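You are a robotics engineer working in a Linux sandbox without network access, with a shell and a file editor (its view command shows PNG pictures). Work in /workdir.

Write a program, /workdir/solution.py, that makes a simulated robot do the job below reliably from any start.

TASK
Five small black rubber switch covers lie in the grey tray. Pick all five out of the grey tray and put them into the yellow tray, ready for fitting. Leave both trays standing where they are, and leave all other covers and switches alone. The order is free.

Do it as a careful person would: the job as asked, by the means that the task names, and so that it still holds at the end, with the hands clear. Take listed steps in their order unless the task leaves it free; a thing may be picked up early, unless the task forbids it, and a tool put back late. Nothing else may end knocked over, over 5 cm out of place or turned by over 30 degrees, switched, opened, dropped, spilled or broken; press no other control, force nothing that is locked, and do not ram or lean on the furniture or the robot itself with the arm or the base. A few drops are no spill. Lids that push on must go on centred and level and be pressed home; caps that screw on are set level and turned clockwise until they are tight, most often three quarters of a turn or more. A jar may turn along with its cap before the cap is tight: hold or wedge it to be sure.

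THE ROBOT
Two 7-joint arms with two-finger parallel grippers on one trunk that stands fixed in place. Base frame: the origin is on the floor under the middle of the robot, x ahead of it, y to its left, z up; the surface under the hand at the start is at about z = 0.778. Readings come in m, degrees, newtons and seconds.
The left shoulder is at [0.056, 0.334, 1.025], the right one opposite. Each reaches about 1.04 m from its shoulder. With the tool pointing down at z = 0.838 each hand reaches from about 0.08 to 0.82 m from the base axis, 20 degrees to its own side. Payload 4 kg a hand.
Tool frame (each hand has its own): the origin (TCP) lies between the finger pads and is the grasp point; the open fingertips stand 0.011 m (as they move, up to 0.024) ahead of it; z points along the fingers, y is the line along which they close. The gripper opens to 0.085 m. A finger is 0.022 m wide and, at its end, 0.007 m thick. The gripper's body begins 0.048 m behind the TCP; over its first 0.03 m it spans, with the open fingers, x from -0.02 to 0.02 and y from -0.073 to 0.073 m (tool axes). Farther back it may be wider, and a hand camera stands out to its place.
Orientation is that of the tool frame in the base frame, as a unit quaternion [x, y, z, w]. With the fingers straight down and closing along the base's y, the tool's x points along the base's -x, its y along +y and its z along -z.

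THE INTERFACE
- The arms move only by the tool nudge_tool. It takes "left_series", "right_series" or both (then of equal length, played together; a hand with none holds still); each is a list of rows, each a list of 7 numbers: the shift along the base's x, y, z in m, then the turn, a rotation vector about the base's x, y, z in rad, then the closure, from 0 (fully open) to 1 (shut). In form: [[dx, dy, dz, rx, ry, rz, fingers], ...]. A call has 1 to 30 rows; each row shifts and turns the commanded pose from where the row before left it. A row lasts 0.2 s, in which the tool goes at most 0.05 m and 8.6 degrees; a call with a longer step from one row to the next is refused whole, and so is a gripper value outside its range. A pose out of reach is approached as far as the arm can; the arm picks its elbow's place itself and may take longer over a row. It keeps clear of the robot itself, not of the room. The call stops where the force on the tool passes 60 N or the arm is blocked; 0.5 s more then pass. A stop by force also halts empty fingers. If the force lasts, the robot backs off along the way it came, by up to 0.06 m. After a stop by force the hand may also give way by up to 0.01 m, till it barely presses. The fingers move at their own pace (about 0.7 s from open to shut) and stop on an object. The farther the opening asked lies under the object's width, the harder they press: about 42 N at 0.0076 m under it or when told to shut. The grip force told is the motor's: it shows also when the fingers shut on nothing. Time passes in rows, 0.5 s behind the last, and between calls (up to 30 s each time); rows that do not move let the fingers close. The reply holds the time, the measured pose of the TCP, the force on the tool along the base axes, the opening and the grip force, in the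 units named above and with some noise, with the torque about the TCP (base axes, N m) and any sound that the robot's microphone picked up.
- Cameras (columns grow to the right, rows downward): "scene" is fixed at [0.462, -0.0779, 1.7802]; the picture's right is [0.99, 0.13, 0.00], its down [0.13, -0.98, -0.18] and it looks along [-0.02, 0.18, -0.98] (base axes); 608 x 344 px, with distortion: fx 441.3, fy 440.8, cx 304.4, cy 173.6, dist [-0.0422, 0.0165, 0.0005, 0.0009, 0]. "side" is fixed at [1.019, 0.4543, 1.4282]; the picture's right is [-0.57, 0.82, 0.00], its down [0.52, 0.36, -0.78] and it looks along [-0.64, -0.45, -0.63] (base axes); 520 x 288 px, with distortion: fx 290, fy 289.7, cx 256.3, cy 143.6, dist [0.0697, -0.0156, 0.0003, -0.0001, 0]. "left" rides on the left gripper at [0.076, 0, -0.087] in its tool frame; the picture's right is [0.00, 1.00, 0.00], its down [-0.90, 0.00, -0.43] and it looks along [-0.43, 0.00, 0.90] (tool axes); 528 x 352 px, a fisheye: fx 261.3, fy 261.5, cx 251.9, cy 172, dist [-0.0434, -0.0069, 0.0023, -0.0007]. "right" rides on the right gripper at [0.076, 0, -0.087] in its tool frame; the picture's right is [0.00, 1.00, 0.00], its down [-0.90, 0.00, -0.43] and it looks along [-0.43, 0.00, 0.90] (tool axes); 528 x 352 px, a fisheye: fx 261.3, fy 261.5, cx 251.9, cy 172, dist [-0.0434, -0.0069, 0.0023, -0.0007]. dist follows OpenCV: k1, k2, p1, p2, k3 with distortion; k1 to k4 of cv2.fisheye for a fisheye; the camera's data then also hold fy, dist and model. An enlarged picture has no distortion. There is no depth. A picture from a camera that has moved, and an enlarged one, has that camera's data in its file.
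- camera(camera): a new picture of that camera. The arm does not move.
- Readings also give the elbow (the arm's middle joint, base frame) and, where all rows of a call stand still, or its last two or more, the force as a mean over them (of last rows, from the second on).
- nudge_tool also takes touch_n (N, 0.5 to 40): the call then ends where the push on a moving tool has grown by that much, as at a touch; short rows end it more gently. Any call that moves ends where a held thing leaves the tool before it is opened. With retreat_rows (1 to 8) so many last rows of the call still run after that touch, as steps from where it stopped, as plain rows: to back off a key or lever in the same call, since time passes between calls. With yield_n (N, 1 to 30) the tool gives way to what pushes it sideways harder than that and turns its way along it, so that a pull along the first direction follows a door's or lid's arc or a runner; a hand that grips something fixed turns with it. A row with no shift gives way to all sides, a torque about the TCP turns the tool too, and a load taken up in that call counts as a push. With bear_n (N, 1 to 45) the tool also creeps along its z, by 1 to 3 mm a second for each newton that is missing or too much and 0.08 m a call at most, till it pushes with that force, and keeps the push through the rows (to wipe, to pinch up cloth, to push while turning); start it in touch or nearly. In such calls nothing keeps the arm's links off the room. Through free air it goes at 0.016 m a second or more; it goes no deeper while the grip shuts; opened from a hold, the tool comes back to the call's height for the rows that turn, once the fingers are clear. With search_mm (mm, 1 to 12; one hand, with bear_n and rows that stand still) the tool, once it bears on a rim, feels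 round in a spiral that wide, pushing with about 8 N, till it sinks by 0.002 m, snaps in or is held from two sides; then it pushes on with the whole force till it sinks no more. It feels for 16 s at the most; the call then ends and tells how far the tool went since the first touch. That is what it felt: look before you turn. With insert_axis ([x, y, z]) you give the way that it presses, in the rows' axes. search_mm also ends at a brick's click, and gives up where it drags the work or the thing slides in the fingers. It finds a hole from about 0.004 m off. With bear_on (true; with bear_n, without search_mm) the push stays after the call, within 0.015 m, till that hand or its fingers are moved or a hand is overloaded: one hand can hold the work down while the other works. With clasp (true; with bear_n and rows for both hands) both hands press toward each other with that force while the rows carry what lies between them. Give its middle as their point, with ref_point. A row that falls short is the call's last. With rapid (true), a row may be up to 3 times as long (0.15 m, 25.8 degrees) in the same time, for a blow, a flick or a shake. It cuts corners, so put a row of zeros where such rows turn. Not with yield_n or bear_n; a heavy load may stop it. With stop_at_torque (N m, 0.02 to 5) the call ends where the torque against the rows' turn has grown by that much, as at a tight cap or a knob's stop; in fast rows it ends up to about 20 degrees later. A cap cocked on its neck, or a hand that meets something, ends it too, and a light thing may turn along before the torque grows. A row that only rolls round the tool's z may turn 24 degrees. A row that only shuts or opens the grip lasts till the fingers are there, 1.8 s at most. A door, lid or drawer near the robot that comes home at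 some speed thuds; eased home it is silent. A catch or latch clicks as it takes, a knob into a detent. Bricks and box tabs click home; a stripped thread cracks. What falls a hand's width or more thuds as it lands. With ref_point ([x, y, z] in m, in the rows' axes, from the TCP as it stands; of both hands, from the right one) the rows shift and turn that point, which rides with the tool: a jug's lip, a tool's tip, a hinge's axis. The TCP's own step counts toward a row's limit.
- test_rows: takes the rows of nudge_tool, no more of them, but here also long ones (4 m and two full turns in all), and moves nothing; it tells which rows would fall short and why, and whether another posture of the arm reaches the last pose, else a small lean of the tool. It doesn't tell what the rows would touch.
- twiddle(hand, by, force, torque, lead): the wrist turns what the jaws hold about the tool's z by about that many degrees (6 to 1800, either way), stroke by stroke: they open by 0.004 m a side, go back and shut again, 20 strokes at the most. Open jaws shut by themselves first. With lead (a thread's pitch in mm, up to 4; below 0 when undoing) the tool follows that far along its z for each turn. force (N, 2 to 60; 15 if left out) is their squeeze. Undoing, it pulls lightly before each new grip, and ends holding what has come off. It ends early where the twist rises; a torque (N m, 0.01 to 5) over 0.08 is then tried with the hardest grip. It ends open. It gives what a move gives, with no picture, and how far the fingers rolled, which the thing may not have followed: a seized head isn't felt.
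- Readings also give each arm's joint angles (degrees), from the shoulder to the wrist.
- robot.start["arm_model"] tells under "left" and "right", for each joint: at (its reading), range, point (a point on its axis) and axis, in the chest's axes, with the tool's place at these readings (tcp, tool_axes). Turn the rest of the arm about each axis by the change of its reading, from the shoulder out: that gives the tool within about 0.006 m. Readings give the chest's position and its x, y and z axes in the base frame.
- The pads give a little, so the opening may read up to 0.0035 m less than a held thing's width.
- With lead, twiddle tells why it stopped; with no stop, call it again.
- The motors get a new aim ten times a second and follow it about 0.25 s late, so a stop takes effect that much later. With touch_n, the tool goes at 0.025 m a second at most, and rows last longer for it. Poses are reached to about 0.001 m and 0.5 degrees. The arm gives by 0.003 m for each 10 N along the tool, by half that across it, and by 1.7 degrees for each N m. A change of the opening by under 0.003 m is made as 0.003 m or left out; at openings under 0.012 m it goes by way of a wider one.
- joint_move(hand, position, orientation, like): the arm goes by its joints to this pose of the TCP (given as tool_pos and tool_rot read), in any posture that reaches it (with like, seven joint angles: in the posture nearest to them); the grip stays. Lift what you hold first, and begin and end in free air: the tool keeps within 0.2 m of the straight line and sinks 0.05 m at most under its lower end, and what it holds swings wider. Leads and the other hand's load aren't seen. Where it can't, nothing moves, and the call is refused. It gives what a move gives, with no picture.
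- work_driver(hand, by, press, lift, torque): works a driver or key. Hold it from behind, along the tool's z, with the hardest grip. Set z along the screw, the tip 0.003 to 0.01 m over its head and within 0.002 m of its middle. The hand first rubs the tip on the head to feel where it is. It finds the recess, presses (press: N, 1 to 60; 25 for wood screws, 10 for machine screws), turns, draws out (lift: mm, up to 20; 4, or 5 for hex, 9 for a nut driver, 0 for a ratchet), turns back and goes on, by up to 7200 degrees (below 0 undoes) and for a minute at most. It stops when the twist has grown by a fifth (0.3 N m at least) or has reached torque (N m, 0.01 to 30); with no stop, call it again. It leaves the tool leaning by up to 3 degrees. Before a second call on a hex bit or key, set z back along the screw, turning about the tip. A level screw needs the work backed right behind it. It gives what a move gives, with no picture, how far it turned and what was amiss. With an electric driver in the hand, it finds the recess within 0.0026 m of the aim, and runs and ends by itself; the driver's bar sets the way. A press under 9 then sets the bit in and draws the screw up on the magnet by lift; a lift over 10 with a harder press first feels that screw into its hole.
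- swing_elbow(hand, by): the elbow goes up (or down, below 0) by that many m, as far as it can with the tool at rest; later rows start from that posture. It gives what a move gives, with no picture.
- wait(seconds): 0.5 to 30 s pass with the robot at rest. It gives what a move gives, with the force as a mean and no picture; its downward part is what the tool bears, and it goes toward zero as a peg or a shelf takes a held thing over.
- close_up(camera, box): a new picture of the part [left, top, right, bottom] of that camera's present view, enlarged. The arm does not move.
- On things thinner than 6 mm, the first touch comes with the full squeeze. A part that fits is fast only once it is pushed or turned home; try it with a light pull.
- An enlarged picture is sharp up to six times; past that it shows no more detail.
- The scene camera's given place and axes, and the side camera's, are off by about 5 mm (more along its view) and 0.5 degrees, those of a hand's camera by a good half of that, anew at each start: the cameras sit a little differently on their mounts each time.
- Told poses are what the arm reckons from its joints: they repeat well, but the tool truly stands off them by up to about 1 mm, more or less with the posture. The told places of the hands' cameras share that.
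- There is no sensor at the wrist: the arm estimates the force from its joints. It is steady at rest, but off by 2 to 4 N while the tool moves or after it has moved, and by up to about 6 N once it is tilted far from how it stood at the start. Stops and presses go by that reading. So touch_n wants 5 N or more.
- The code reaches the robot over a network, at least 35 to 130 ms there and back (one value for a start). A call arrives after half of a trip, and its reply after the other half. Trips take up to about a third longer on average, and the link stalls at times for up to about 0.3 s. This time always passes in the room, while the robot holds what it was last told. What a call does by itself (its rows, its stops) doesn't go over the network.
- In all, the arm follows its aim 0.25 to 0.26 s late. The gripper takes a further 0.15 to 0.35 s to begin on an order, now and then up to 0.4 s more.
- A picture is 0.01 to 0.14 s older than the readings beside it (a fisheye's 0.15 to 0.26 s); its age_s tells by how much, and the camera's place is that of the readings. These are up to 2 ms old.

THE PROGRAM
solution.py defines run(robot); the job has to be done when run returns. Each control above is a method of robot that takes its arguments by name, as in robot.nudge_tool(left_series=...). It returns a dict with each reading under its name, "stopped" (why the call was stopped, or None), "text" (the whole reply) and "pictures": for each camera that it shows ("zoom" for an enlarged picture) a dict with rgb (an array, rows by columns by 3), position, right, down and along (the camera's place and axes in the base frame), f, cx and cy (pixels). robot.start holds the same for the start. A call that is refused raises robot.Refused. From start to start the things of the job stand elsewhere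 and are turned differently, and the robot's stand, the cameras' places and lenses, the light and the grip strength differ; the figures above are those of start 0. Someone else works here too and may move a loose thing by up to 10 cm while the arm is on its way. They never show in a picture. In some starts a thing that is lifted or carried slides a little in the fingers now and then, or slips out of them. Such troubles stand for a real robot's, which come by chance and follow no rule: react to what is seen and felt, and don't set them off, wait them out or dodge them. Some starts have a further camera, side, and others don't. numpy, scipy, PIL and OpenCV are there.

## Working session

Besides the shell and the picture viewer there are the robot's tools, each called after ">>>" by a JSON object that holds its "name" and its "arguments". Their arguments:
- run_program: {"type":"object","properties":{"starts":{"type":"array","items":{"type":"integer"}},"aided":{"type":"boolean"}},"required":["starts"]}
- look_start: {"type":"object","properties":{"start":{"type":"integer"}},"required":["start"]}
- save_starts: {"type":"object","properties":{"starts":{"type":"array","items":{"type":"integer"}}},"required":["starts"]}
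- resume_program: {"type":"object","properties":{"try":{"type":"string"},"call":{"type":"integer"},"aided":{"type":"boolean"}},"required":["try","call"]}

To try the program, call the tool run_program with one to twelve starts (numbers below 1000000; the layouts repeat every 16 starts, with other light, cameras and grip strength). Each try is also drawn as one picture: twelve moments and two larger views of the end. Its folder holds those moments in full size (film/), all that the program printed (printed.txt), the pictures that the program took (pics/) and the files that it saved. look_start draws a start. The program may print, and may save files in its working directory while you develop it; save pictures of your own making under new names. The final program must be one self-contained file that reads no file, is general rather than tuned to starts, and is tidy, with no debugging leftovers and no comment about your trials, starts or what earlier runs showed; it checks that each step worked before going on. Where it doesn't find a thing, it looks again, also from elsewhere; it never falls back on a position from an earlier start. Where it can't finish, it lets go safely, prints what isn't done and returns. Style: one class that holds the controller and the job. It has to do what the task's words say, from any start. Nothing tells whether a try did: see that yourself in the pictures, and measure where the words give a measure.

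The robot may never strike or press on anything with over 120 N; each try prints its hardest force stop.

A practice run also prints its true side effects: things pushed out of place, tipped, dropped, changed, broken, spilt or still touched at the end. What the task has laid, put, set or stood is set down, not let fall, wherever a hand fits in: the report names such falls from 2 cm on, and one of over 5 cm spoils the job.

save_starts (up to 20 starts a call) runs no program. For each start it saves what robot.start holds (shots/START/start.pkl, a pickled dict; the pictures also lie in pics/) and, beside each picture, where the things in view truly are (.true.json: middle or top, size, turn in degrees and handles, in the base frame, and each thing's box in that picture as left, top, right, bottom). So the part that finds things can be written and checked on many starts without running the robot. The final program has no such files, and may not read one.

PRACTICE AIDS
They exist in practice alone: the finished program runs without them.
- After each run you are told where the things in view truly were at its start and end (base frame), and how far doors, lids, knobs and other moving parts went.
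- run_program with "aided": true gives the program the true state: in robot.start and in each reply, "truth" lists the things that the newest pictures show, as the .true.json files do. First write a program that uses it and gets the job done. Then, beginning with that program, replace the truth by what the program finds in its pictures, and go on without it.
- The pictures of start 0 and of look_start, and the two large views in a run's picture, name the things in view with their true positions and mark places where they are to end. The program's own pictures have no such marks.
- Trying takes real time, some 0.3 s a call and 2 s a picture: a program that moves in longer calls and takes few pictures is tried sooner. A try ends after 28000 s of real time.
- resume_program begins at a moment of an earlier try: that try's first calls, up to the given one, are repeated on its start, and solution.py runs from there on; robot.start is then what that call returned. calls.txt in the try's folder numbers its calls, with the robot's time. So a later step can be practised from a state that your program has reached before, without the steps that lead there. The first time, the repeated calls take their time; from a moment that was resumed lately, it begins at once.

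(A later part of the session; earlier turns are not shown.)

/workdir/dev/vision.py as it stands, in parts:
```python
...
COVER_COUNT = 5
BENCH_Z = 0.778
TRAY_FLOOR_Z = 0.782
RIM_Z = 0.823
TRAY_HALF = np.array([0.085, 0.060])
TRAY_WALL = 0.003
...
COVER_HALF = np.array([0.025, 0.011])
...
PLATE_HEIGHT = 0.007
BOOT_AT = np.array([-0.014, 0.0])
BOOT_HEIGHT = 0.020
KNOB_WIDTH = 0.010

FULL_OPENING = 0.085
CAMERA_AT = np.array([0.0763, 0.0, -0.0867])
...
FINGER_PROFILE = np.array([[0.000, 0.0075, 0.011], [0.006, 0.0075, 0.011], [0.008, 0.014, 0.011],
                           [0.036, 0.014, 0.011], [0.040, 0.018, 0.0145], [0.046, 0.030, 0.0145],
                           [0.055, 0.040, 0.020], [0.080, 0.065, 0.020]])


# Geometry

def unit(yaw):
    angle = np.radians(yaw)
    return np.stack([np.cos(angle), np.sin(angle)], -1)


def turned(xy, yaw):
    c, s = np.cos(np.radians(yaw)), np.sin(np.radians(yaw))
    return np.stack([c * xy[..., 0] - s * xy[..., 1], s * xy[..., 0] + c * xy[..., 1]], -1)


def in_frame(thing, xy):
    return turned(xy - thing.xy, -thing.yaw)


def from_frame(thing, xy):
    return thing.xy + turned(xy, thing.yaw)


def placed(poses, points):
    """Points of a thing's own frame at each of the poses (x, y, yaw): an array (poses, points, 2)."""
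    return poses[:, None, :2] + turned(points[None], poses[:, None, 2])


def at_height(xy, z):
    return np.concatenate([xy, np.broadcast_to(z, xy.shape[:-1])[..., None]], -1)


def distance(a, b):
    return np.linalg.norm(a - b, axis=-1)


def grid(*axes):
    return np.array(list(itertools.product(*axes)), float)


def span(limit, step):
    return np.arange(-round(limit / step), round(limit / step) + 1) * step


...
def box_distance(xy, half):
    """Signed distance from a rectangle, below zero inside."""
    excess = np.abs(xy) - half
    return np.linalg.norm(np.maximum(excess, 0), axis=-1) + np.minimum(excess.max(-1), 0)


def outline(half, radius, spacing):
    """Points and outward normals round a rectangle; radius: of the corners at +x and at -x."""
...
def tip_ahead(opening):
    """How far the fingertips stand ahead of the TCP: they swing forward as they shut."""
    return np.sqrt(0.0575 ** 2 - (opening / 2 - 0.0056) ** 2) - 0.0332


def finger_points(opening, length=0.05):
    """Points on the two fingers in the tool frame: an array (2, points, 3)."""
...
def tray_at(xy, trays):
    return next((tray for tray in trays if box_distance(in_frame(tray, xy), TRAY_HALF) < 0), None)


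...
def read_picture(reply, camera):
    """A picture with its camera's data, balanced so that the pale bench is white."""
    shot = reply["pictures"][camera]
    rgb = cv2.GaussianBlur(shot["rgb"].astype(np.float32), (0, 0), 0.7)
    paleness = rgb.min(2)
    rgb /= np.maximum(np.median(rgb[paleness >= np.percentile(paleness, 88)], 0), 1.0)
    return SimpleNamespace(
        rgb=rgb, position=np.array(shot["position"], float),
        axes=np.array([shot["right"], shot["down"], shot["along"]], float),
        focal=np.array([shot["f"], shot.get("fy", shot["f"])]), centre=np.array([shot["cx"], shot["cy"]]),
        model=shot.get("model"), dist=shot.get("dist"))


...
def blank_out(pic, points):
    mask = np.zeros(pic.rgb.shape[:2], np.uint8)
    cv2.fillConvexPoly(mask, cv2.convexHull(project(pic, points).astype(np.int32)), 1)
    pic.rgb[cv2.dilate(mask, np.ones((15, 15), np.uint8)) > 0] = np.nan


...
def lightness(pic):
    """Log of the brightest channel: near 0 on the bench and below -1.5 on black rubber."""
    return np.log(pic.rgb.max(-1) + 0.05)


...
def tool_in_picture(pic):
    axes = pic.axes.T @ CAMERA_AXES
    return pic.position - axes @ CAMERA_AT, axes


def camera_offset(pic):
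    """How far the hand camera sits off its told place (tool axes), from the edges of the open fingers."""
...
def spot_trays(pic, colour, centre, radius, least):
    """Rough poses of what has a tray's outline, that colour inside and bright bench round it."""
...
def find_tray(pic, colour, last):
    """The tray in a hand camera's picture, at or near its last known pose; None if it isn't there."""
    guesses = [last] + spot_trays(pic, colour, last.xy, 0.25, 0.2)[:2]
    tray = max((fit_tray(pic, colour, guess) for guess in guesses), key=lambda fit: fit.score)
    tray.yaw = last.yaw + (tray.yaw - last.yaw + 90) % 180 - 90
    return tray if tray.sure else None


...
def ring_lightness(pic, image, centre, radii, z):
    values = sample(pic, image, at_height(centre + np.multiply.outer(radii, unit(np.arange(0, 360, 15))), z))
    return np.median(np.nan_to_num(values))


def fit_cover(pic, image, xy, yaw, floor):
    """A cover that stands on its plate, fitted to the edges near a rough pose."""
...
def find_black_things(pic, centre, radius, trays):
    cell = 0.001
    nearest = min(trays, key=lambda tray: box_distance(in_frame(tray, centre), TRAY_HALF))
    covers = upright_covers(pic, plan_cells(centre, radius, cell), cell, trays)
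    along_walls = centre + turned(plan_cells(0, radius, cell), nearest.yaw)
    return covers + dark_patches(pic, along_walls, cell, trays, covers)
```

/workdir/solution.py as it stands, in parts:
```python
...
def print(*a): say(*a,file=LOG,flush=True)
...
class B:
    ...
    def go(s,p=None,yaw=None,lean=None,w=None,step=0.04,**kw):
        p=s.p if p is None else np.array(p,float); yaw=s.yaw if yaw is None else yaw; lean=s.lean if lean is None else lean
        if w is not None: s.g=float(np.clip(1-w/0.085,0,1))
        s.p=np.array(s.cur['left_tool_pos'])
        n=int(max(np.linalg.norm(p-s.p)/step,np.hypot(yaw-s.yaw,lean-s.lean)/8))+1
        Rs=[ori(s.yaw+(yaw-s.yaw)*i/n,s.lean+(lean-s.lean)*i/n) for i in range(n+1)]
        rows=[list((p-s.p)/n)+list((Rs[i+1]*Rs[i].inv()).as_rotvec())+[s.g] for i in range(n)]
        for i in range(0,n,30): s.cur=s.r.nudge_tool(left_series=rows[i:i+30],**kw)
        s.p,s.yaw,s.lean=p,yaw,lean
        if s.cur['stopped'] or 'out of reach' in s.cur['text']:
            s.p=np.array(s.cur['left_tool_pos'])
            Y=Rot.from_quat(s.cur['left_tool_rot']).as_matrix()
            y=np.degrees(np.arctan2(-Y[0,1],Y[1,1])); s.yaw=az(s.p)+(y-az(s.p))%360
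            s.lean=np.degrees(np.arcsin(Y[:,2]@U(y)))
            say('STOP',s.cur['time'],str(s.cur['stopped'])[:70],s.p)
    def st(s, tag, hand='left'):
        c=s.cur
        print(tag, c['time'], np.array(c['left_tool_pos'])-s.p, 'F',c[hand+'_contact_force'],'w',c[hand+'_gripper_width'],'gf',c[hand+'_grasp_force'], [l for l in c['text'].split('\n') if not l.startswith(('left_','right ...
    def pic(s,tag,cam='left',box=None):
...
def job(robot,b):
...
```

```bash
cd /workdir; cat > dev/job.py <<'E'


# Planning. A grip is given in the frame of its cover, so that it also serves where the cover is put.

def clearance(poses, points, floor, home, trays, things):
    """For each pose, the least gap between the points and the walls and things. home: the tray they are in."""
    xy, z = placed(poses, points[:, :2]), floor + points[:, 2]
    gaps = []
    for tray in trays:
        outside = box_distance(in_frame(tray, xy), TRAY_HALF)
        gaps.append((-outside - TRAY_WALL if tray is home else outside, z - RIM_Z))
    for thing in things:
        local, height = in_frame(thing, xy), z - thing.floor
        gaps.append((box_distance(local, thing.half), height - (PLATE_HEIGHT if thing.upright else TUMBLED_HEIGHT)))
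        if thing.upright:
            radius = np.interp(height, [0.004, KNOB_FOOT], [COVER_HALF[1], KNOB_WIDTH / 2])
            gaps.append((distance(local, BOOT_AT) - radius, height - BOOT_HEIGHT))
    return np.min([np.maximum(beside, 3 * above).min(-1) for beside, above in gaps], 0)


def pose_of(thing):
    return np.array([*thing.xy, thing.yaw])


def body_points(cover):
    return at_height(outline(cover.half, 0.004, 0.004)[0], 0.003)


def grip_tcp(grip):
    return at_height(grip.at, grip.height) - orientation(grip.turn, grip.lean).apply([0, 0, tip_ahead(grip.opening)])


def grip_points(grip, opening):
    fingers = finger_points(opening).reshape(-1, 3) + [0, 0, tip_ahead(grip.opening) - tip_ahead(opening)]
    return grip_tcp(grip) + orientation(grip.turn, grip.lean).apply(fingers)


def grip_options(cover):
    """Ways to take the cover, the best first. Only a deep one, down to the floor, is fit for carrying."""
    length, width = 2 * cover.half
    ways = [((x, 0), 0, width, 0.1 * abs(x - 0.002)) for x in (0.002, -0.004, 0.008, 0.014)]
    ways += [((0, y), 90, length, 0.002 + 0.1 * abs(y)) for y in (0, -0.005, 0.005)]
    ways = [(*way, height) for height in (0.0, 0.004) for way in ways]
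    if cover.upright:
        ways += [(BOOT_AT + aside * unit(turn), turn, KNOB_WIDTH, 0.2 * abs(aside) - 0.001, KNOB_FOOT)
                 for turn in range(0, 180, 30) for aside in (0, -0.004, 0.004)]
    return [SimpleNamespace(cover=cover, at=np.array(at, float), turn=turn, lean=0, width=size, opening=size + play,
                            height=height, deep=height == 0, cost=cost + 0.01 * play)
            for at, turn, size, cost, height in ways for play in (0.014, 0.007, 0.022) if size + play < FULL_OPENING]


class CoverJob:
    def __init__(self, robot):
        self.robot = robot
        self.readings = robot.start
        self.hand = "left"
        self.opening = FULL_OPENING
        self.camera_offset = np.zeros(3)
        self.camera_trust = 0.78
        self.trays = {}
        self.foreign = []   # black things that lay outside the two trays from the beginning
        self.seats = []     # where covers were set down, in the yellow tray's frame
        self.leads = []     # where a cover was last known outside the two trays
        self.misses = []    # where and how a grip has failed
        self.doubts = []    # where a quick check has failed and a full look was taken

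    # The arm

    def reading(self, name):
        return np.array(self.readings[f"{self.hand}_{name}"])

    def holding(self):
        return self.opening == 0 and self.reading("gripper_width") > 0.005

    def bearing(self, xy):
        x, y = np.moveaxis(xy[..., :2] - SHOULDERS[self.hand][:2], -1, 0)
        return np.degrees(np.arctan2(y, x))

    def wrist_turn(self, xy, yaw):
        """How far the last joint is from the middle of its range when the tool has this yaw."""
        return (yaw - self.bearing(xy)) % 360 - 180

    def overreach(self, xy, yaw, lean):
        """How far the arm falls short of holding the tool over this place."""
        wrist = at_height(xy, HOVER_Z) - orientation(yaw, lean).apply([0, 0, WRIST_TO_TCP])
        return np.maximum(distance(wrist, SHOULDERS[self.hand]) - ARM_LENGTH, 0)

    def move(self, tcp=None, yaw=None, lean=None, opening=None, step=0.04, touch=False):
        """Move in a straight line and settle there. False if the arm was stopped or fell short."""
        here, rotation = self.reading("tool_pos"), Rotation.from_quat(self.reading("tool_rot"))
        _, across, along = rotation.as_matrix().T
        present_yaw = np.degrees(np.arctan2(-across[0], across[1]))
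        present = np.array([present_yaw, np.degrees(np.arcsin(along[:2] @ unit(present_yaw)))])
        tcp = here if tcp is None else tcp
        goal = present.copy() if yaw is None else np.array([yaw, lean], float)
        for angles, place in ((present, here), (goal, tcp)):
            angles[0] = self.bearing(place) + self.wrist_turn(place, angles[0]) + 180
        self.opening = self.opening if opening is None else opening
        closure = 1 - min(self.opening / FULL_OPENING, 1)

        count = int(max(distance(tcp, here) / step, distance(goal, present) / 7.5)) + 1
        path = [rotation] + [orientation(*angles) for angles in np.linspace(present, goal, count + 1)[1:]]
        rows = [[*(tcp - here) / count, *(b * a.inv()).as_rotvec(), closure] for a, b in zip(path, path[1:])]
        rows = np.array(rows + 2 * [[0] * 6 + [closure]]).tolist()
        guard = {"touch_n": TOUCH_FORCE} if touch else {}
        for first in range(0, len(rows), 30):
            self.readings = self.robot.nudge_tool(**{f"{self.hand}_series": rows[first:first + 30]}, **guard)
            if self.readings["stopped"]:
                return False
        return distance(self.reading("tool_pos"), tcp) < 0.003

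    def move_to_height(self, z, **how):
        return self.move(at_height(self.reading("tool_pos")[:2], z), **how)

    def set_fingers(self, opening):
        self.opening = opening
        row = [0] * 6 + [1 - min(float(opening) / FULL_OPENING, 1)]
        self.readings = self.robot.nudge_tool(**{f"{self.hand}_series": [row] * 3})

    def rise(self):
        if self.reading("tool_pos")[2] < HOVER_Z:
            self.move_to_height(HOVER_Z, step=0.02)

    def unfold(self):
        """Bring both arms out of the scene camera's view, in the posture that the job is done in."""
        for self.hand, side in (("right", -1), ("left", 1)):
            try:
                self.readings = self.robot.joint_move(
                    hand=self.hand, position=PARKED[self.hand].tolist(),
                    orientation=orientation(180, 0).as_quat().tolist(), like=[-20 * side, 5, 0, 100, 0, 75, 20 * side])
            except self.robot.Refused:
                self.move(PARKED[self.hand])

    def park(self):
        self.rise()
        self.move_to_height(max(self.reading("tool_pos")[2], HOVER_Z + 0.1))
        self.move(PARKED[self.hand], 180, 0, FULL_OPENING)

    # Looking

    def fixed_picture(self, camera):
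        return read_picture(self.robot.camera(camera=camera), camera)

    def hand_picture(self, box=None, held=None):
        """The hand camera's picture from its true place, with the fingers and a held cover blanked out."""
        if box is None:
            pic = self.fixed_picture(self.hand)
        else:
            pic = read_picture(self.robot.close_up(camera=self.hand, box=box), "zoom")
        if box is not None and self.opening == FULL_OPENING and self.camera_trust < 0.85:
            offset, trust = camera_offset(pic)
            if trust > self.camera_trust:
                self.camera_offset, self.camera_trust = offset, trust
        tcp, axes = tool_in_picture(pic)
        pic.position = pic.position + axes @ self.camera_offset
        for finger in finger_points(self.reading("gripper_width"), 0.08):
            blank_out(pic, tcp + finger @ axes.T)
        if held is not None:
            corners = grid(*[(-half, half) for half in held.cover.half], (-0.005, BOOT_HEIGHT))
            in_tool = orientation(held.turn, held.lean).inv().apply(corners - grip_tcp(held))
            blank_out(pic, tcp + in_tool @ axes.T)
        return pic

    def look_down(self, xy, yaw=None):
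        """A picture from straight above: a close one squared up with yaw or, without yaw, a wide one."""
        outward = self.bearing(xy) + 180
        if yaw is None:
            yaw, lean, height, box = outward, -18, 0.3, None
        else:
            yaw, lean, height, box = outward + (yaw - outward + 45) % 90 - 45, -12, 0.2, [122, 0, 382, 260]
        self.rise()
        self.move(at_height(xy, RIM_Z + height) - orientation(yaw, lean).apply(CAMERA_AT), yaw, lean, FULL_OPENING)
        return self.hand_picture(box)

    def wide_views(self):
        for camera in ("scene", "side"):
            if camera in self.robot.start["pictures"]:
                self.park()
                yield self.fixed_picture(camera)
        for offset in ([0, 0], [-0.1, 0.25], [-0.1, -0.2]):
            yield self.look_down(WORK_CENTRE + offset)

    def locate(self, colour, pictures=()):
        """Spot a tray anywhere on the bench and make sure of it from above. Gives that last picture."""
        for wide in itertools.chain(pictures, self.wide_views()):
            for guess in spot_trays(wide, colour, WORK_CENTRE, 0.5, 0.55)[:2]:
                pic = self.look_down(guess.xy)
                tray = find_tray(pic, colour, guess)
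                if tray:
                    self.trays[colour] = tray
                    return pic
        raise RuntimeError(f"the {colour} tray was not found")

    def survey(self):
        """Choose the hand, find the trays and note what else lies near them."""
        scene = self.fixed_picture("scene")
        rough = [tray.xy for colour in ("grey", "yellow") for tray in spot_trays(scene, colour, WORK_CENTRE, 0.5, 0.55)[:1]]
        self.hand = min(SHOULDERS, key=lambda hand: max((distance(xy, SHOULDERS[hand][:2]) for xy in rough), default=0))
        for tray in spot_trays(scene, "green", WORK_CENTRE, 0.5, 0.7)[:1]:
            self.trays["green"] = tray
        pictures = [self.locate(colour, [scene]) for colour in ("grey", "yellow")]
        for pic in pictures:
            self.foreign += self.outside_things(pic, 0.22)

    def inspect(self, colour):
        """Measure a tray anew, wherever it stands by now, and list the covers in it."""
        for _ in range(4):
            last = self.trays[colour]
            pic = self.look_down(last.xy, last.yaw)
            tray = find_tray(pic, colour, last)
            if tray is None:
                self.locate(colour)
                continue
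            self.trays[colour] = tray
            if distance(tray.xy, last.xy) < 0.015:
                things = find_black_things(pic, tray.xy, 0.11, self.trays.values())
                tray.covers = [thing for thing in things if tray_at(thing.xy, [tray])]
                return tray.covers
        raise RuntimeError(f"the {colour} tray could not be measured")

    def outside_things(self, pic, radius):
        """The black things in a picture from above that lie in neither the grey nor the yellow tray."""
        centre, green = pic.position[:2], self.trays.get("green")
        if green and distance(green.xy, centre) < 0.25:
            found = find_tray(pic, "green", green)
            if found and distance(found.xy, green.xy) < 0.12:
                self.trays["green"] = found
        things = find_black_things(pic, centre, radius, self.trays.values())
        return [thing for thing in things if not tray_at(thing.xy, (self.trays["grey"], self.trays["yellow"]))]

    def strays_near(self, xy):
        """The covers of the job that lie loose round a place, the nearest first, and all black things there."""
        pic = self.look_down(xy, 0 + self.bearing(xy))
        things = self.outside_things(pic, 0.12)
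        strays = [thing for thing in things
                  if 0.015 < thing.half[0] < 0.032 and thing.half[1] < 0.018
                  and ring_lightness(pic, lightness(pic), thing.xy, [0.035], BENCH_Z) > -1.0
                  and all(box_distance(in_frame(other, thing.xy), other.half) > 0.012 for other in self.foreign)]
        return sorted(strays, key=lambda stray: distance(stray.xy, xy)), things

    def search(self):
        """Look for a cover that is in neither tray, first where one was lost, then all round."""
        centres = self.leads[::-1] + [self.trays[colour].xy for colour in ("grey", "yellow")]
        visited = []
        for place in centres[:-2] + [xy + 0.13 * unit(yaw) for xy in centres for yaw in range(0, 360, 60)]:
            if distance(place, 0) < 0.28 or any(distance(place, xy) < 0.06 for xy in visited):
                continue
            visited.append(place)
            strays, things = self.strays_near(place)
            if strays and distance(strays[0].xy, place) > 0.02:
                place = strays[0].xy
                strays, things = self.strays_near(place)
            if strays and distance(strays[0].xy, place) < 0.04:
                self.leads.append(strays[0].xy)
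                return strays[:1], things
        return [], []

    def first_doubt(self, xy):
        """A quick check has failed. That calls for a full look, unless one has already found nothing amiss."""
        first = all(distance(xy, earlier) > 0.004 for earlier in self.doubts)
        self.doubts.append(xy)
        return first

    def still_there(self, cover):
        if not cover.upright:
            return True
        pic = self.hand_picture([152, 100, 352, 300])
        fit = fit_cover(pic, lightness(pic), cover.xy, cover.yaw, cover.floor)
        same = fit.score > 0.4 and distance(fit.xy, cover.xy) < 0.004 and abs(fit.yaw - cover.yaw) < 6
        return same or not self.first_doubt(cover.xy)

    # Choosing what to do

    def gap(self, poses, points, cover, things):
        home = tray_at(cover.xy, self.trays.values())
        return clearance(poses, points, cover.floor, home, self.trays.values(), things)

    def rated_grips(self, cover, things):
        """The grips within the arm's reach, each with its gap to all round it and its merit, the best first."""
        grips = []
        for grip in grip_options(cover):
            xy = from_frame(cover, grip.at)
            if abs(self.wrist_turn(xy, cover.yaw + grip.turn)) > 90:
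                grip.turn += 180
            grip.lean = next((lean for lean in LEANS if not self.overreach(xy, cover.yaw + grip.turn, lean)), None)
            if grip.lean is None:
                continue
            if grip.height < KNOB_FOOT:
                grip.height += FINGER_PROFILE[0, 2] * np.sin(np.radians(abs(grip.lean)))
            grip.gap = self.gap(pose_of(cover)[None], grip_points(grip, grip.opening), cover, things)[0]
            missed = sum(distance(place, xy) < 0.008 and abs(width - grip.width) < 0.008 and opening > grip.opening - 0.003
                         for place, width, opening in self.misses)
            grip.merit = min(grip.gap, 0.006) - grip.cost - 0.0003 * abs(grip.lean) * grip.deep - 0.005 * missed
            grips.append(grip)
        return sorted(grips, key=lambda grip: -grip.merit)

    def open_place(self, grip, things):
        """A pose near by, on a free way, where a deep grip has room. None if there is no such pose."""
        cover = grip.cover
        others = [thing for thing in things if thing is not cover]
        shifts = grid(span(0.07, 0.005), span(0.07, 0.005), [0])
        poses = pose_of(cover) + shifts
        deep = grip_options(cover)[0]
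        room = self.gap(poses, np.vstack([grip_points(deep, deep.opening), body_points(cover)]), cover, others)
        merit = np.minimum(room, 0.006) - 0.03 * distance(shifts, 0) - 0.3 * self.overreach(poses[:, :2], 0, 0)
        moving = np.vstack([grip_points(grip, grip.width + RELEASE_PLAY), body_points(cover)])
        for k in np.argsort(-merit)[:60]:
            if room[k] > 0.004 and distance(shifts[k], 0) > 0.004:
                gaps = self.gap(np.linspace(pose_of(cover), poses[k], 9), moving, cover, others)
                if gaps.min() > min(gaps[0], 0.003) - 0.001:
                    return poses[k]
        return None

    def plan(self, covers, things, may_shift):
        """The next grip, and the pose to draw its cover to if it isn't to be carried off at once."""
        rated = [grips for grips in (self.rated_grips(cover, things) for cover in covers) if grips]
        if not rated:
            raise RuntimeError("a cover lies out of reach")
        every = sorted(itertools.chain(*rated), key=lambda grip: -grip.merit)
        deep = next((grip for grip in every if grip.deep), every[0])
        if deep.deep and deep.merit > GOOD_MERIT:
            return deep, None
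        for grip in sorted((grips[0] for grips in rated if may_shift), key=lambda grip: -grip.merit):
            place = self.open_place(grip, things) if grip.gap > -0.002 else None
            if place is not None:
                return grip, place
        return (deep if deep.merit > every[0].merit - 0.005 else every[0]), None

    def free_spots(self, grip):
        """Poses for the held cover in the yellow tray's frame, the best first."""
        tray = self.trays["yellow"]
        places = np.vstack([SLOTS, grid(span(0.06, 0.01), span(0.036, 0.009))])
        spots = np.array([[*xy, yaw] for xy in places for yaw in (90, 270, 0, 180)])
        poses = np.column_stack([from_frame(tray, spots[:, :2]), tray.yaw + spots[:, 2]])
        points = np.vstack([grip_points(grip, grip.width + RELEASE_PLAY), body_points(grip.cover)])
        others = [cover for cover in tray.covers if cover is not grip.cover]
        room = clearance(poses, points, TRAY_FLOOR_Z, tray, [tray], others)
        turn = np.abs(self.wrist_turn(poses[:, :2], poses[:, 2] + grip.turn))
        rank = np.minimum(np.arange(len(spots)) // 4, 2 * len(SLOTS))
        slot = (rank < len(SLOTS)) & (spots[:, 2] % 180 == 90)
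        merit = np.minimum(room, 0.003) + slot * (0.0025 - 0.0002 * rank) - 1e-6 * turn - (turn > 140)
        return spots[np.argsort(-merit)]

    # Handling a cover

    def tool_pose(self, grip, pose, z):
        """Where the tool is when the cover has this pose and its underside is at z."""
        offset = grip_tcp(grip)
        return at_height(pose[:2] + turned(offset[:2], pose[2]), z + offset[2]), pose[2] + grip.turn, grip.lean

    def take(self, grip):
        cover = grip.cover
        tcp, yaw, lean = self.tool_pose(grip, pose_of(cover), cover.floor)
        arrived = self.move(at_height(tcp[:2], HOVER_Z), yaw, lean, grip.opening)
        if arrived and not self.still_there(cover):
            return False
        if arrived and self.move(tcp + [0, 0, 0.004 * grip.deep], yaw, lean, step=0.005, touch=True):
            if grip.deep:
                # Feel the floor, then leave room for the fingertips to swing forward as they shut.
                self.move(tcp - [0, 0, 0.002], step=0.0013, touch=True)
                self.move_to_height(self.reading("tool_pos")[2] + self.swing(grip))
            self.set_fingers(0)
            if self.holding() and self.reading("gripper_width") < grip.width + 0.004:
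                return True
            self.set_fingers(grip.opening)
        self.misses.append((from_frame(cover, grip.at), grip.width, grip.opening))
        return False

    @staticmethod
    def swing(grip):
        return grip.deep * (tip_ahead(grip.width) - tip_ahead(grip.opening) + 0.0008)

    def carry(self, grip, pose, z, step=0.03, touch=False):
        """Move the held cover. False if it was lost, or stopped on the way."""
        tcp, yaw, lean = self.tool_pose(grip, pose, z + self.swing(grip))
        for _ in range(1 if touch else 2):
            arrived = self.move(tcp, yaw, lean, step=step, touch=touch)
            if not self.holding():
                self.leads.append(self.reading("tool_pos")[:2])
                return False
            if arrived:
                return True
        if not touch:
            raise RuntimeError("the arm was held up with a cover in its hand")
        return False

    def set_down(self, grip, pose, floor):
        """Lower the held cover till it bears on the floor and let go. False if it was lost or met something."""
        if not self.carry(grip, pose, floor + 0.009, step=0.005, touch=True):
            return False
        self.move(self.tool_pose(grip, pose, floor + self.swing(grip) - 0.002)[0], step=0.0015, touch=True)
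        self.set_fingers(grip.width + RELEASE_PLAY)
        return True

    def shift(self, grip, place):
        """Draw the cover to another place, a hair above the floor."""
        cover = grip.cover
        if (self.carry(grip, pose_of(cover), cover.floor + 0.003, step=0.005, touch=True)
                and self.carry(grip, place, cover.floor + 0.003, step=0.005, touch=True)):
            self.carry(grip, place, cover.floor + 0.0005, step=0.002, touch=True)
        self.set_fingers(grip.width + RELEASE_PLAY)

    def yellow_tray_stands(self, grip):
        """Check with the cover in hand that the tray is where it was. If not, follow it; None if it is gone."""
        last = self.trays["yellow"]
        tray = find_tray(self.hand_picture(held=grip), "yellow", last)
        if tray is None:
            return None if self.first_doubt(last.xy) else True
        if distance(tray.xy, last.xy) < 0.006 and abs(tray.yaw - last.yaw) < 4:
            return True
        for cover in last.covers:
            if cover is not grip.cover:
                cover.xy, cover.yaw = from_frame(tray, in_frame(last, cover.xy)), cover.yaw + tray.yaw - last.yaw
        tray.covers, self.trays["yellow"] = last.covers, tray
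        return False

    def deliver(self, grip):
        """Carry the held cover just over the rims into the yellow tray, or else back to where it lay."""
        origin = pose_of(grip.cover)
        if not self.carry(grip, origin, CARRY_Z, step=0.015):
            return False
        blocked = []
        for _ in range(5):
            tray = self.trays["yellow"]
            spot = next(s for s in self.free_spots(grip) if all(distance(s[:2], xy) > 0.02 for xy in blocked))
            entry, place = (np.array([*from_frame(tray, share * spot[:2]), tray.yaw + spot[2]]) for share in (0.4, 1))
            if not self.carry(grip, entry, CARRY_Z):
                return False
            stands = self.yellow_tray_stands(grip)
            if stands is None:
                break
            if not stands:
                continue
            if (self.carry(grip, place, TRAY_FLOOR_Z + TUMBLED_HEIGHT + 0.002, step=0.005, touch=True)
                    and self.set_down(grip, place, TRAY_FLOOR_Z)):
                return True
            if not self.holding():
                return False
            blocked.append(spot[:2])
            self.move_to_height(self.tool_pose(grip, place, CARRY_Z)[0][2], step=0.015)
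        if self.carry(grip, origin, CARRY_Z) and not self.set_down(grip, origin, grip.cover.floor):
            self.set_fingers(grip.width + RELEASE_PLAY)
        return False

    # The job

    def next_step(self, may_shift):
        """Plan for a cover that fell into the yellow tray, one in the grey tray or one lost on the way."""
        yellow = self.trays["yellow"]
        fallen = [cover for cover in yellow.covers
                  if all(distance(in_frame(yellow, cover.xy), seat) > 0.012 for seat in self.seats)]
        if fallen:
            grip, place = self.plan(fallen, yellow.covers, may_shift)
            if grip.merit > 0:
                return grip, place
        covers = things = self.inspect("grey")
        if not covers and len(self.inspect("yellow")) < COVER_COUNT:
            covers, things = self.search()
        return self.plan(covers, things, may_shift) if covers else (None, None)

    def work(self):
        self.unfold()
        self.survey()
        self.inspect("grey")
        self.inspect("yellow")
        shifts = 0
        for _ in range(MAX_ROUNDS):
            grip, place = self.next_step(may_shift=shifts < 3)
            if grip is None:
                return
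            in_yellow = tray_at(grip.cover.xy, [self.trays["yellow"]]) is not None
            taken, seated = self.take(grip), False
            if taken and place is not None:
                self.shift(grip, place)
                shifts += 1
            elif taken:
                seated, shifts = self.deliver(grip), 0
            if in_yellow or (taken and place is None):
                covers = self.inspect("yellow")
                if seated:
                    self.seats = [in_frame(self.trays["yellow"], cover.xy) for cover in covers]
        raise RuntimeError("too many attempts have failed")

    def finish(self):
        """Set down whatever is still held, and take the hand away."""
        if self.holding():
            self.move_to_height(BENCH_Z + tip_ahead(COVER_HALF[1] * 2), step=0.003, touch=True)
            self.set_fingers(self.reading("gripper_width") + RELEASE_PLAY)
        self.park()

    def run(self):
        try:
            self.work()
        except (RuntimeError, self.robot.Refused) as error:
            print(f"Stopped: {error}.")
        self.finish()
        placed_count = len(getattr(self.trays.get("yellow"), "covers", []))
        if placed_count < COVER_COUNT:
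            print(f"Not done: only {placed_count} of {COVER_COUNT} covers were seen in the yellow tray.")
        else:
            print(f"Done: all {COVER_COUNT} covers lie in the yellow tray.")


def run(robot):
    CoverJob(robot).run()
E
python - <<'E'
s=open('/workdir/dev/vision.py').read()
s=s.replace("KNOB_WIDTH = 0.010\n","KNOB_FOOT = 0.014\nKNOB_WIDTH = 0.010\nTUMBLED_HEIGHT = 0.025\n")
s=s.replace('''                           [0.055, 0.040, 0.020], [0.080, 0.065, 0.020]])
''','''                           [0.055, 0.040, 0.020], [0.080, 0.065, 0.020]])
SHOULDERS = {"left": np.array([0.06, 0.33, 1.025]), "right": np.array([0.06, -0.33, 1.025])}
PARKED = {"left": np.array([0.35, 0.45, 1.1]), "right": np.array([0.35, -0.45, 1.1])}
ARM_LENGTH = 0.722
WRIST_TO_TCP = 0.3095
WORK_CENTRE = np.array([0.55, 0.0])

HOVER_Z = RIM_Z + 0.038
CARRY_Z = RIM_Z + 0.008
TOUCH_FORCE = 6
RELEASE_PLAY = 0.007
LEANS = (0, -3, 3, -6, 6, -9, 9, -12, 12, -16, 16, -20, 20)
GOOD_MERIT = 0.0015
MAX_ROUNDS = 40
# Two staggered rows across the yellow tray leave room for the fingers beside each cover.
SLOTS = np.array([[-0.042, 0.027], [0.042, 0.027], [0.0, 0.027], [-0.021, -0.027], [0.021, -0.027]])
''')
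open('/workdir/dev/vision.py','w').write(s)
E
cat > dev/tail.py <<'E'


# ---- development logging ----
import pickle as _pk, functools as _ft, time as _tm
np.set_printoptions(precision=4, suppress=True, linewidth=170)
_LOG = open('log.txt', 'w'); _PICS = []
def _log(*a): print(*a, file=_LOG, flush=True)
def _g(g): return 'grip at %s turn %d lean %d w %.3f op %.3f h %.4f gap %.4f merit %.4f cover %s %.0f up %d' % (g.at, g.turn, g.lean, g.width, g.opening, g.height, g.gap, g.merit, g.cover.xy, g.cover.yaw, g.cover.upright)
class _Spy:
    def __init__(s, r): s.r = r; s.start = r.start; s.Refused = r.Refused; s.n = 0; s.last = r.start; s.truth = None; s.job = None
    def __getattr__(s, name):
        def call(**kw):
            s.n += 1
            out = getattr(s.r, name)(**kw)
            if name in ('camera', 'close_up'):
                s.truth = out.get('truth')
                _PICS.append(dict(n=s.n, tag=s.job._tag, pic=list(out['pictures'].values())[0], truth=s.truth, offset=s.job.camera_offset, cur={k: v for k, v in s.last.items() if k not in ('pictures', 'truth')}))
            else:
                s.last = out; h = s.job.hand
                extra = [l[:90] for l in out['text'].split('\n') if l and not l.startswith(('left_', 'right_', 'chest', 'time', 'left joints', 'right joints'))]
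                _log('   ', s.n, s.job._tag, out['time'], out[h + '_tool_pos'], 'F', out[h + '_contact_force'], 'w', out[h + '_gripper_width'], 'j', np.round(out[h + '_joint angles']).astype(int).tolist(), extra or '')
            return out
        return call
def _wrap(name, fmt):
    f = getattr(CoverJob, name)
    def g(self, *a, **k):
        old = self._tag; self._tag = name
        r = f(self, *a, **k); self._tag = old
        _log(self.robot.n, name, fmt(self, a, r)); return r
    setattr(CoverJob, name, g)
def _err(self, c):
    T = [t for t in (self.robot.truth or []) if t['name'] == 'new rubber cover']
    if not T: return ''
    t = min(T, key=lambda t: distance(c.xy, t['centre'][:2]))
    return 'err %s dyaw %.0f tilt %s' % (np.round((c.xy - t['centre'][:2]) * 1000, 1), (c.yaw - t['yaw'] + 180) % 360 - 180, t['tilt'])
def _ins(s, a, r):
    t = s.trays[a[0]]
    return '%s %s %.1f score %.2f cam %s %.2f' % (a[0], t.xy, t.yaw, t.score, np.round(s.camera_offset * 1000, 1), s.camera_trust) + ''.join('\n      %s %.0f up %d half %s sc %.2f %s' % (in_frame(t, c.xy), c.yaw - t.yaw, c.upright, c.half, getattr(c, 'score', 0), _err(s, c)) for c in r)
CoverJob._tag = ''
_wrap('inspect', _ins)
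_wrap('survey', lambda s, a, r: '%s %s foreign %s' % (s.hand, {k: (t.xy, round(t.yaw)) for k, t in s.trays.items()}, [(f.xy, f.half, f.upright) for f in s.foreign]))
_wrap('plan', lambda s, a, r: '%s -> %s' % (_g(r[0]), r[1]))
_wrap('strays_near', lambda s, a, r: '%s %s others %s' % (a[0], [(c.xy, round(c.yaw), c.half, c.upright, _err(s, c)) for c in r[0]], [(c.xy, c.half) for c in r[1]]))
for _n in ('take', 'deliver', 'shift', 'still_there', 'yellow_tray_stands', 'first_doubt', 'set_down'): _wrap(_n, lambda s, a, r: 'RESULT %s' % r)
def run(robot):
    spy = _Spy(robot); job = spy.job = CoverJob(spy)
    try: job.run()
    finally: _pk.dump(_PICS, open('log.pkl', 'wb'))
    print('calls', spy.n, 'time', spy.last['time'], 'leads', len(job.leads), 'misses', len(job.misses), 'doubts', len(job.doubts))
E
cat > dev/build.sh <<'E'
#!/bin/sh
cd /workdir
cat dev/vision.py dev/job.py > dev/main.py
if [ "$1" = final ]; then cp dev/main.py solution.py; else cat dev/main.py dev/tail.py $1 > solution.py; fi
python -m py_compile solution.py
E
chmod +x dev/build.sh; dev/build.sh; cat > dev/t_plan.py <<'E'
import sys; sys.path.insert(0,'dev')
import time
from main import *
np.set_printoptions(precision=4, suppress=True, linewidth=170)
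for g in [(0.665,0.043),(0.735,0.113)]:
    J=CoverJob(SimpleNamespace(start={}))
    G=SimpleNamespace(xy=np.array(g),yaw=-135.); Y=SimpleNamespace(xy=np.array([0.45,-0.1]),yaw=20.,covers=[])
    J.trays={'grey':G,'yellow':Y}
    mk=lambda xy,yaw:SimpleNamespace(xy=xy,yaw=yaw,half=COVER_HALF,floor=0.782,upright=True)
    C=[mk(from_frame(G,np.array(p)),-135.+d) for p,d in [((0.013,0.001),2),((-0.035,0.026),0),((-0.035,-0.026),0),((0.054,-0.021),2),((0.057,0.035),0)]]
    sh=0
    while C:
        t0=time.time(); g,p=J.plan(C,C,sh<3)
        print(in_frame(G,g.cover.xy),'at',g.at,g.turn,g.lean,'op %.3f h %.4f gap %.4f merit %.4f'%(g.opening,g.height,g.gap,g.merit),None if p is None else in_frame(G,p[:2]),round(time.time()-t0,2),end=' ')
        if p is None:
            s=J.free_spots(g)[0]; print('spot',s); Y.covers.append(mk(from_frame(Y,s[:2]),Y.yaw+s[2])); C=[c for c in C if c is not g.cover]; sh=0
        else: g.cover.xy=p[:2]; sh+=1; print()
E
python dev/t_plan.py
```

```text
[0.013 0.001] at [-0.004  0.   ] 0 0 op 0.036 h 0.0000 gap 0.0069 merit 0.0053 None 0.37 spot [-0.042  0.027 90.   ]
[ 0.054 -0.021] at [0.002 0.   ] 0 0 op 0.029 h 0.0000 gap 0.0030 merit 0.0029 None 0.25 spot [ 0.042  0.027 90.   ]
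[-0.035  0.026] at [-0.014  0.   ] 270 -3 op 0.024 h 0.0140 gap 0.0070 merit 0.0069 [0.0074 0.0048] 0.36 
[0.0074 0.0048] at [0.002 0.   ] 0 0 op 0.036 h 0.0000 gap 0.0070 merit 0.0059 None 0.16 spot [ 0.     0.027 90.   ]
[-0.035 -0.026] at [-0.014  0.   ] 270 0 op 0.024 h 0.0140 gap 0.0070 merit 0.0069 [-0.0315 -0.0083] 0.22 
[-0.0315 -0.0083] at [0.002 0.   ] 0 0 op 0.036 h 0.0000 gap 0.0070 merit 0.0059 None 0.09 spot [-0.021 -0.027 90.   ]
[0.057 0.035] at [-0.014  0.   ] 270 0 op 0.024 h 0.0140 gap 0.0070 merit 0.0069 [0.0464 0.0103] 0.12 
[0.0464 0.0103] at [0.002 0.   ] 0 0 op 0.036 h 0.0000 gap 0.0067 merit 0.0059 None 0.04 spot [ 0.021 -0.027 90.   ]
[0.013 0.001] at [-0.004  0.   ] 0 0 op 0.036 h 0.0000 gap 0.0069 merit 0.0053 None 0.36 spot [-0.042  0.027 90.   ]
[ 0.054 -0.021] at [0.002 0.   ] 0 0 op 0.029 h 0.0000 gap 0.0030 merit 0.0029 None 0.26 spot [ 0.042  0.027 90.   ]
[-0.035  0.026] at [-0.014  0.   ] 270 -12 op 0.024 h 0.0140 gap 0.0070 merit 0.0069 [0.011  0.0013] 0.35 
[0.011  0.0013] at [0.002 0.   ] 0 0 op 0.036 h 0.0000 gap 0.0070 merit 0.0059 None 0.16 spot [ 0.     0.027 90.   ]
[-0.035 -0.026] at [-0.014  0.   ] 270 -3 op 0.024 h 0.0140 gap 0.0070 merit 0.0069 [-0.0103 -0.0083] 0.22 
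[-0.0103 -0.0083] at [0.002 0.   ] 0 0 op 0.036 h 0.0000 gap 0.0070 merit 0.0059 None 0.1 spot [-0.021 -0.027 90.   ]
[0.057 0.035] at [-0.014  0.   ] 270 -6 op 0.024 h 0.0140 gap 0.0070 merit 0.0069 [0.0464 0.0103] 0.13 
[0.0464 0.0103] at [0.002 0.   ] 0 0 op 0.036 h 0.0000 gap 0.0067 merit 0.0059 None 0.04 spot [ 0.021 -0.027 90.   ]
```

>>> {"name": "run_program", "arguments": {"starts": [1,8], "aided": true}}

```text
start 1: the program ran to its end; ended at 259 s after 154 calls; force stops 0; side effects: none; picture: runs/008_start1/film.png
truly, at the start (base frame, m): new rubber cover middle [0.656, 0.033, 0.79], turned -133.0 degrees; yellow rework tray middle [0.416, 0.007, 0.8], turned -116.0 degrees; new rubber cover middle [0.67, 0.085, 0.79], turned -135.0 degrees; new rubber cover middle [0.612, 0.02, 0.79], turned -133.0 degrees; new rubber cover middle [0.707, 0.048, 0.79], turned -135.0 degrees; new rubber cover middle [0.649, -0.022, 0.79], turned -135.0 degrees; grey counting tray middle [0.665, 0.043, 0.8], turned -135.0 degrees
truly, at the end (base frame, m): new rubber cover middle [0.371, -0.023, 0.79], turned 154.0 degrees; yellow rework tray middle [0.413, 0.002, 0.8], turned -116.0 degrees; new rubber cover middle [0.666, 0.089, 0.79], turned -136.0 degrees; new rubber cover middle [0.408, 0.052, 0.79], turned 153.0 degrees; new rubber cover middle [0.389, 0.015, 0.79], turned 153.0 degrees; new rubber cover middle [0.427, -0.028, 0.79], turned 154.0 degrees; parts scale tare button middle [0.562, -0.385, 0.799], slid to -0.0 (shut 0.0, open 0.002); parts scale middle [0.661, -0.406, 0.789], turned -135.0 degrees
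truly, parts that move: parts scale tare button slides from 0 (shut) to 2 (open) mm: -0 at the start, -0 to -0 on the way, -0 at the end; count reset button slides from 0 (shut) to 4 (open) mm: -0 at the start, -0 to -0 on the way, -0 at the end; start button slides from 0 (shut) to 4 (open) mm: -0 at the start, -0 to -0 on the way, -0 at the end; tester's air valve turns from 0 (shut) to 90 (open) degrees: 90 at the start, 90 to 90 on the way, 90 at the end; cover's boot slides from 0 (shut) to 4 (open) mm: 0 at the start, 0 to 0 on the way, 0 at the end
Stopped: the grey tray could not be measured.
Not done: only 4 of 5 covers were seen in the yellow tray.
calls 154 time 259.4 leads 0 misses 0 doubts 0

start 8: the program ran to its end; ended at 340 s after 184 calls; force stops 0; side effects: none; picture: runs/008_start8/film.png
truly, at the start (base frame, m): new rubber cover middle [0.726, 0.103, 0.79], turned -133.0 degrees; yellow rework tray middle [0.537, 0.0, 0.8], turned -11.0 degrees; new rubber cover middle [0.741, 0.156, 0.79], turned -135.0 degrees; new rubber cover middle [0.682, 0.091, 0.79], turned -133.0 degrees; new rubber cover middle [0.778, 0.119, 0.79], turned -135.0 degrees; new rubber cover middle [0.72, 0.048, 0.79], turned -135.0 degrees; green OK tray middle [0.718, -0.103, 0.802], turned -135.0 degrees; grey counting tray middle [0.735, 0.113, 0.8], turned -135.0 degrees; parts scale tare button middle [0.632, -0.314, 0.799], slid to -0.0 (shut 0.0, open 0.002)
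truly, at the end (base frame, m): new rubber cover middle [0.572, -0.032, 0.789], turned 79.0 degrees; yellow rework tray middle [0.536, 0.0, 0.8], turned -11.0 degrees; new rubber cover middle [0.737, 0.159, 0.79], turned -136.0 degrees; new rubber cover middle [0.491, -0.018, 0.789], turned 79.0 degrees; new rubber cover middle [0.532, -0.027, 0.789], turned 79.0 degrees; new rubber cover middle [0.706, 0.078, 0.79], turned -135.0 degrees; parts scale tare button middle [0.632, -0.314, 0.799], slid to -0.0 (shut 0.0, open 0.002)
truly, parts that move: parts scale tare button slides from 0 (shut) to 2 (open) mm: -0 at the start, -0 to -0 on the way, -0 at the end; count reset button slides from 0 (shut) to 4 (open) mm: -0 at the start, -0 to -0 on the way, -0 at the end; tester's air valve turns from 0 (shut) to 90 (open) degrees: 90 at the start, 90 to 90 on the way, 90 at the end; tester's power switch turns from 0 (shut) to 90 (open) degrees: 90 at the start, 90 to 90 on the way, 90 at the end; cover's boot slides from 0 (shut) to 4 (open) mm: 0 at the start, 0 to 0 on the way, 0 at the end
Stopped: the grey tray could not be measured.
Not done: only 3 of 5 covers were seen in the yellow tray.
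calls 184 time 339.8 leads 0 misses 0 doubts 3
```

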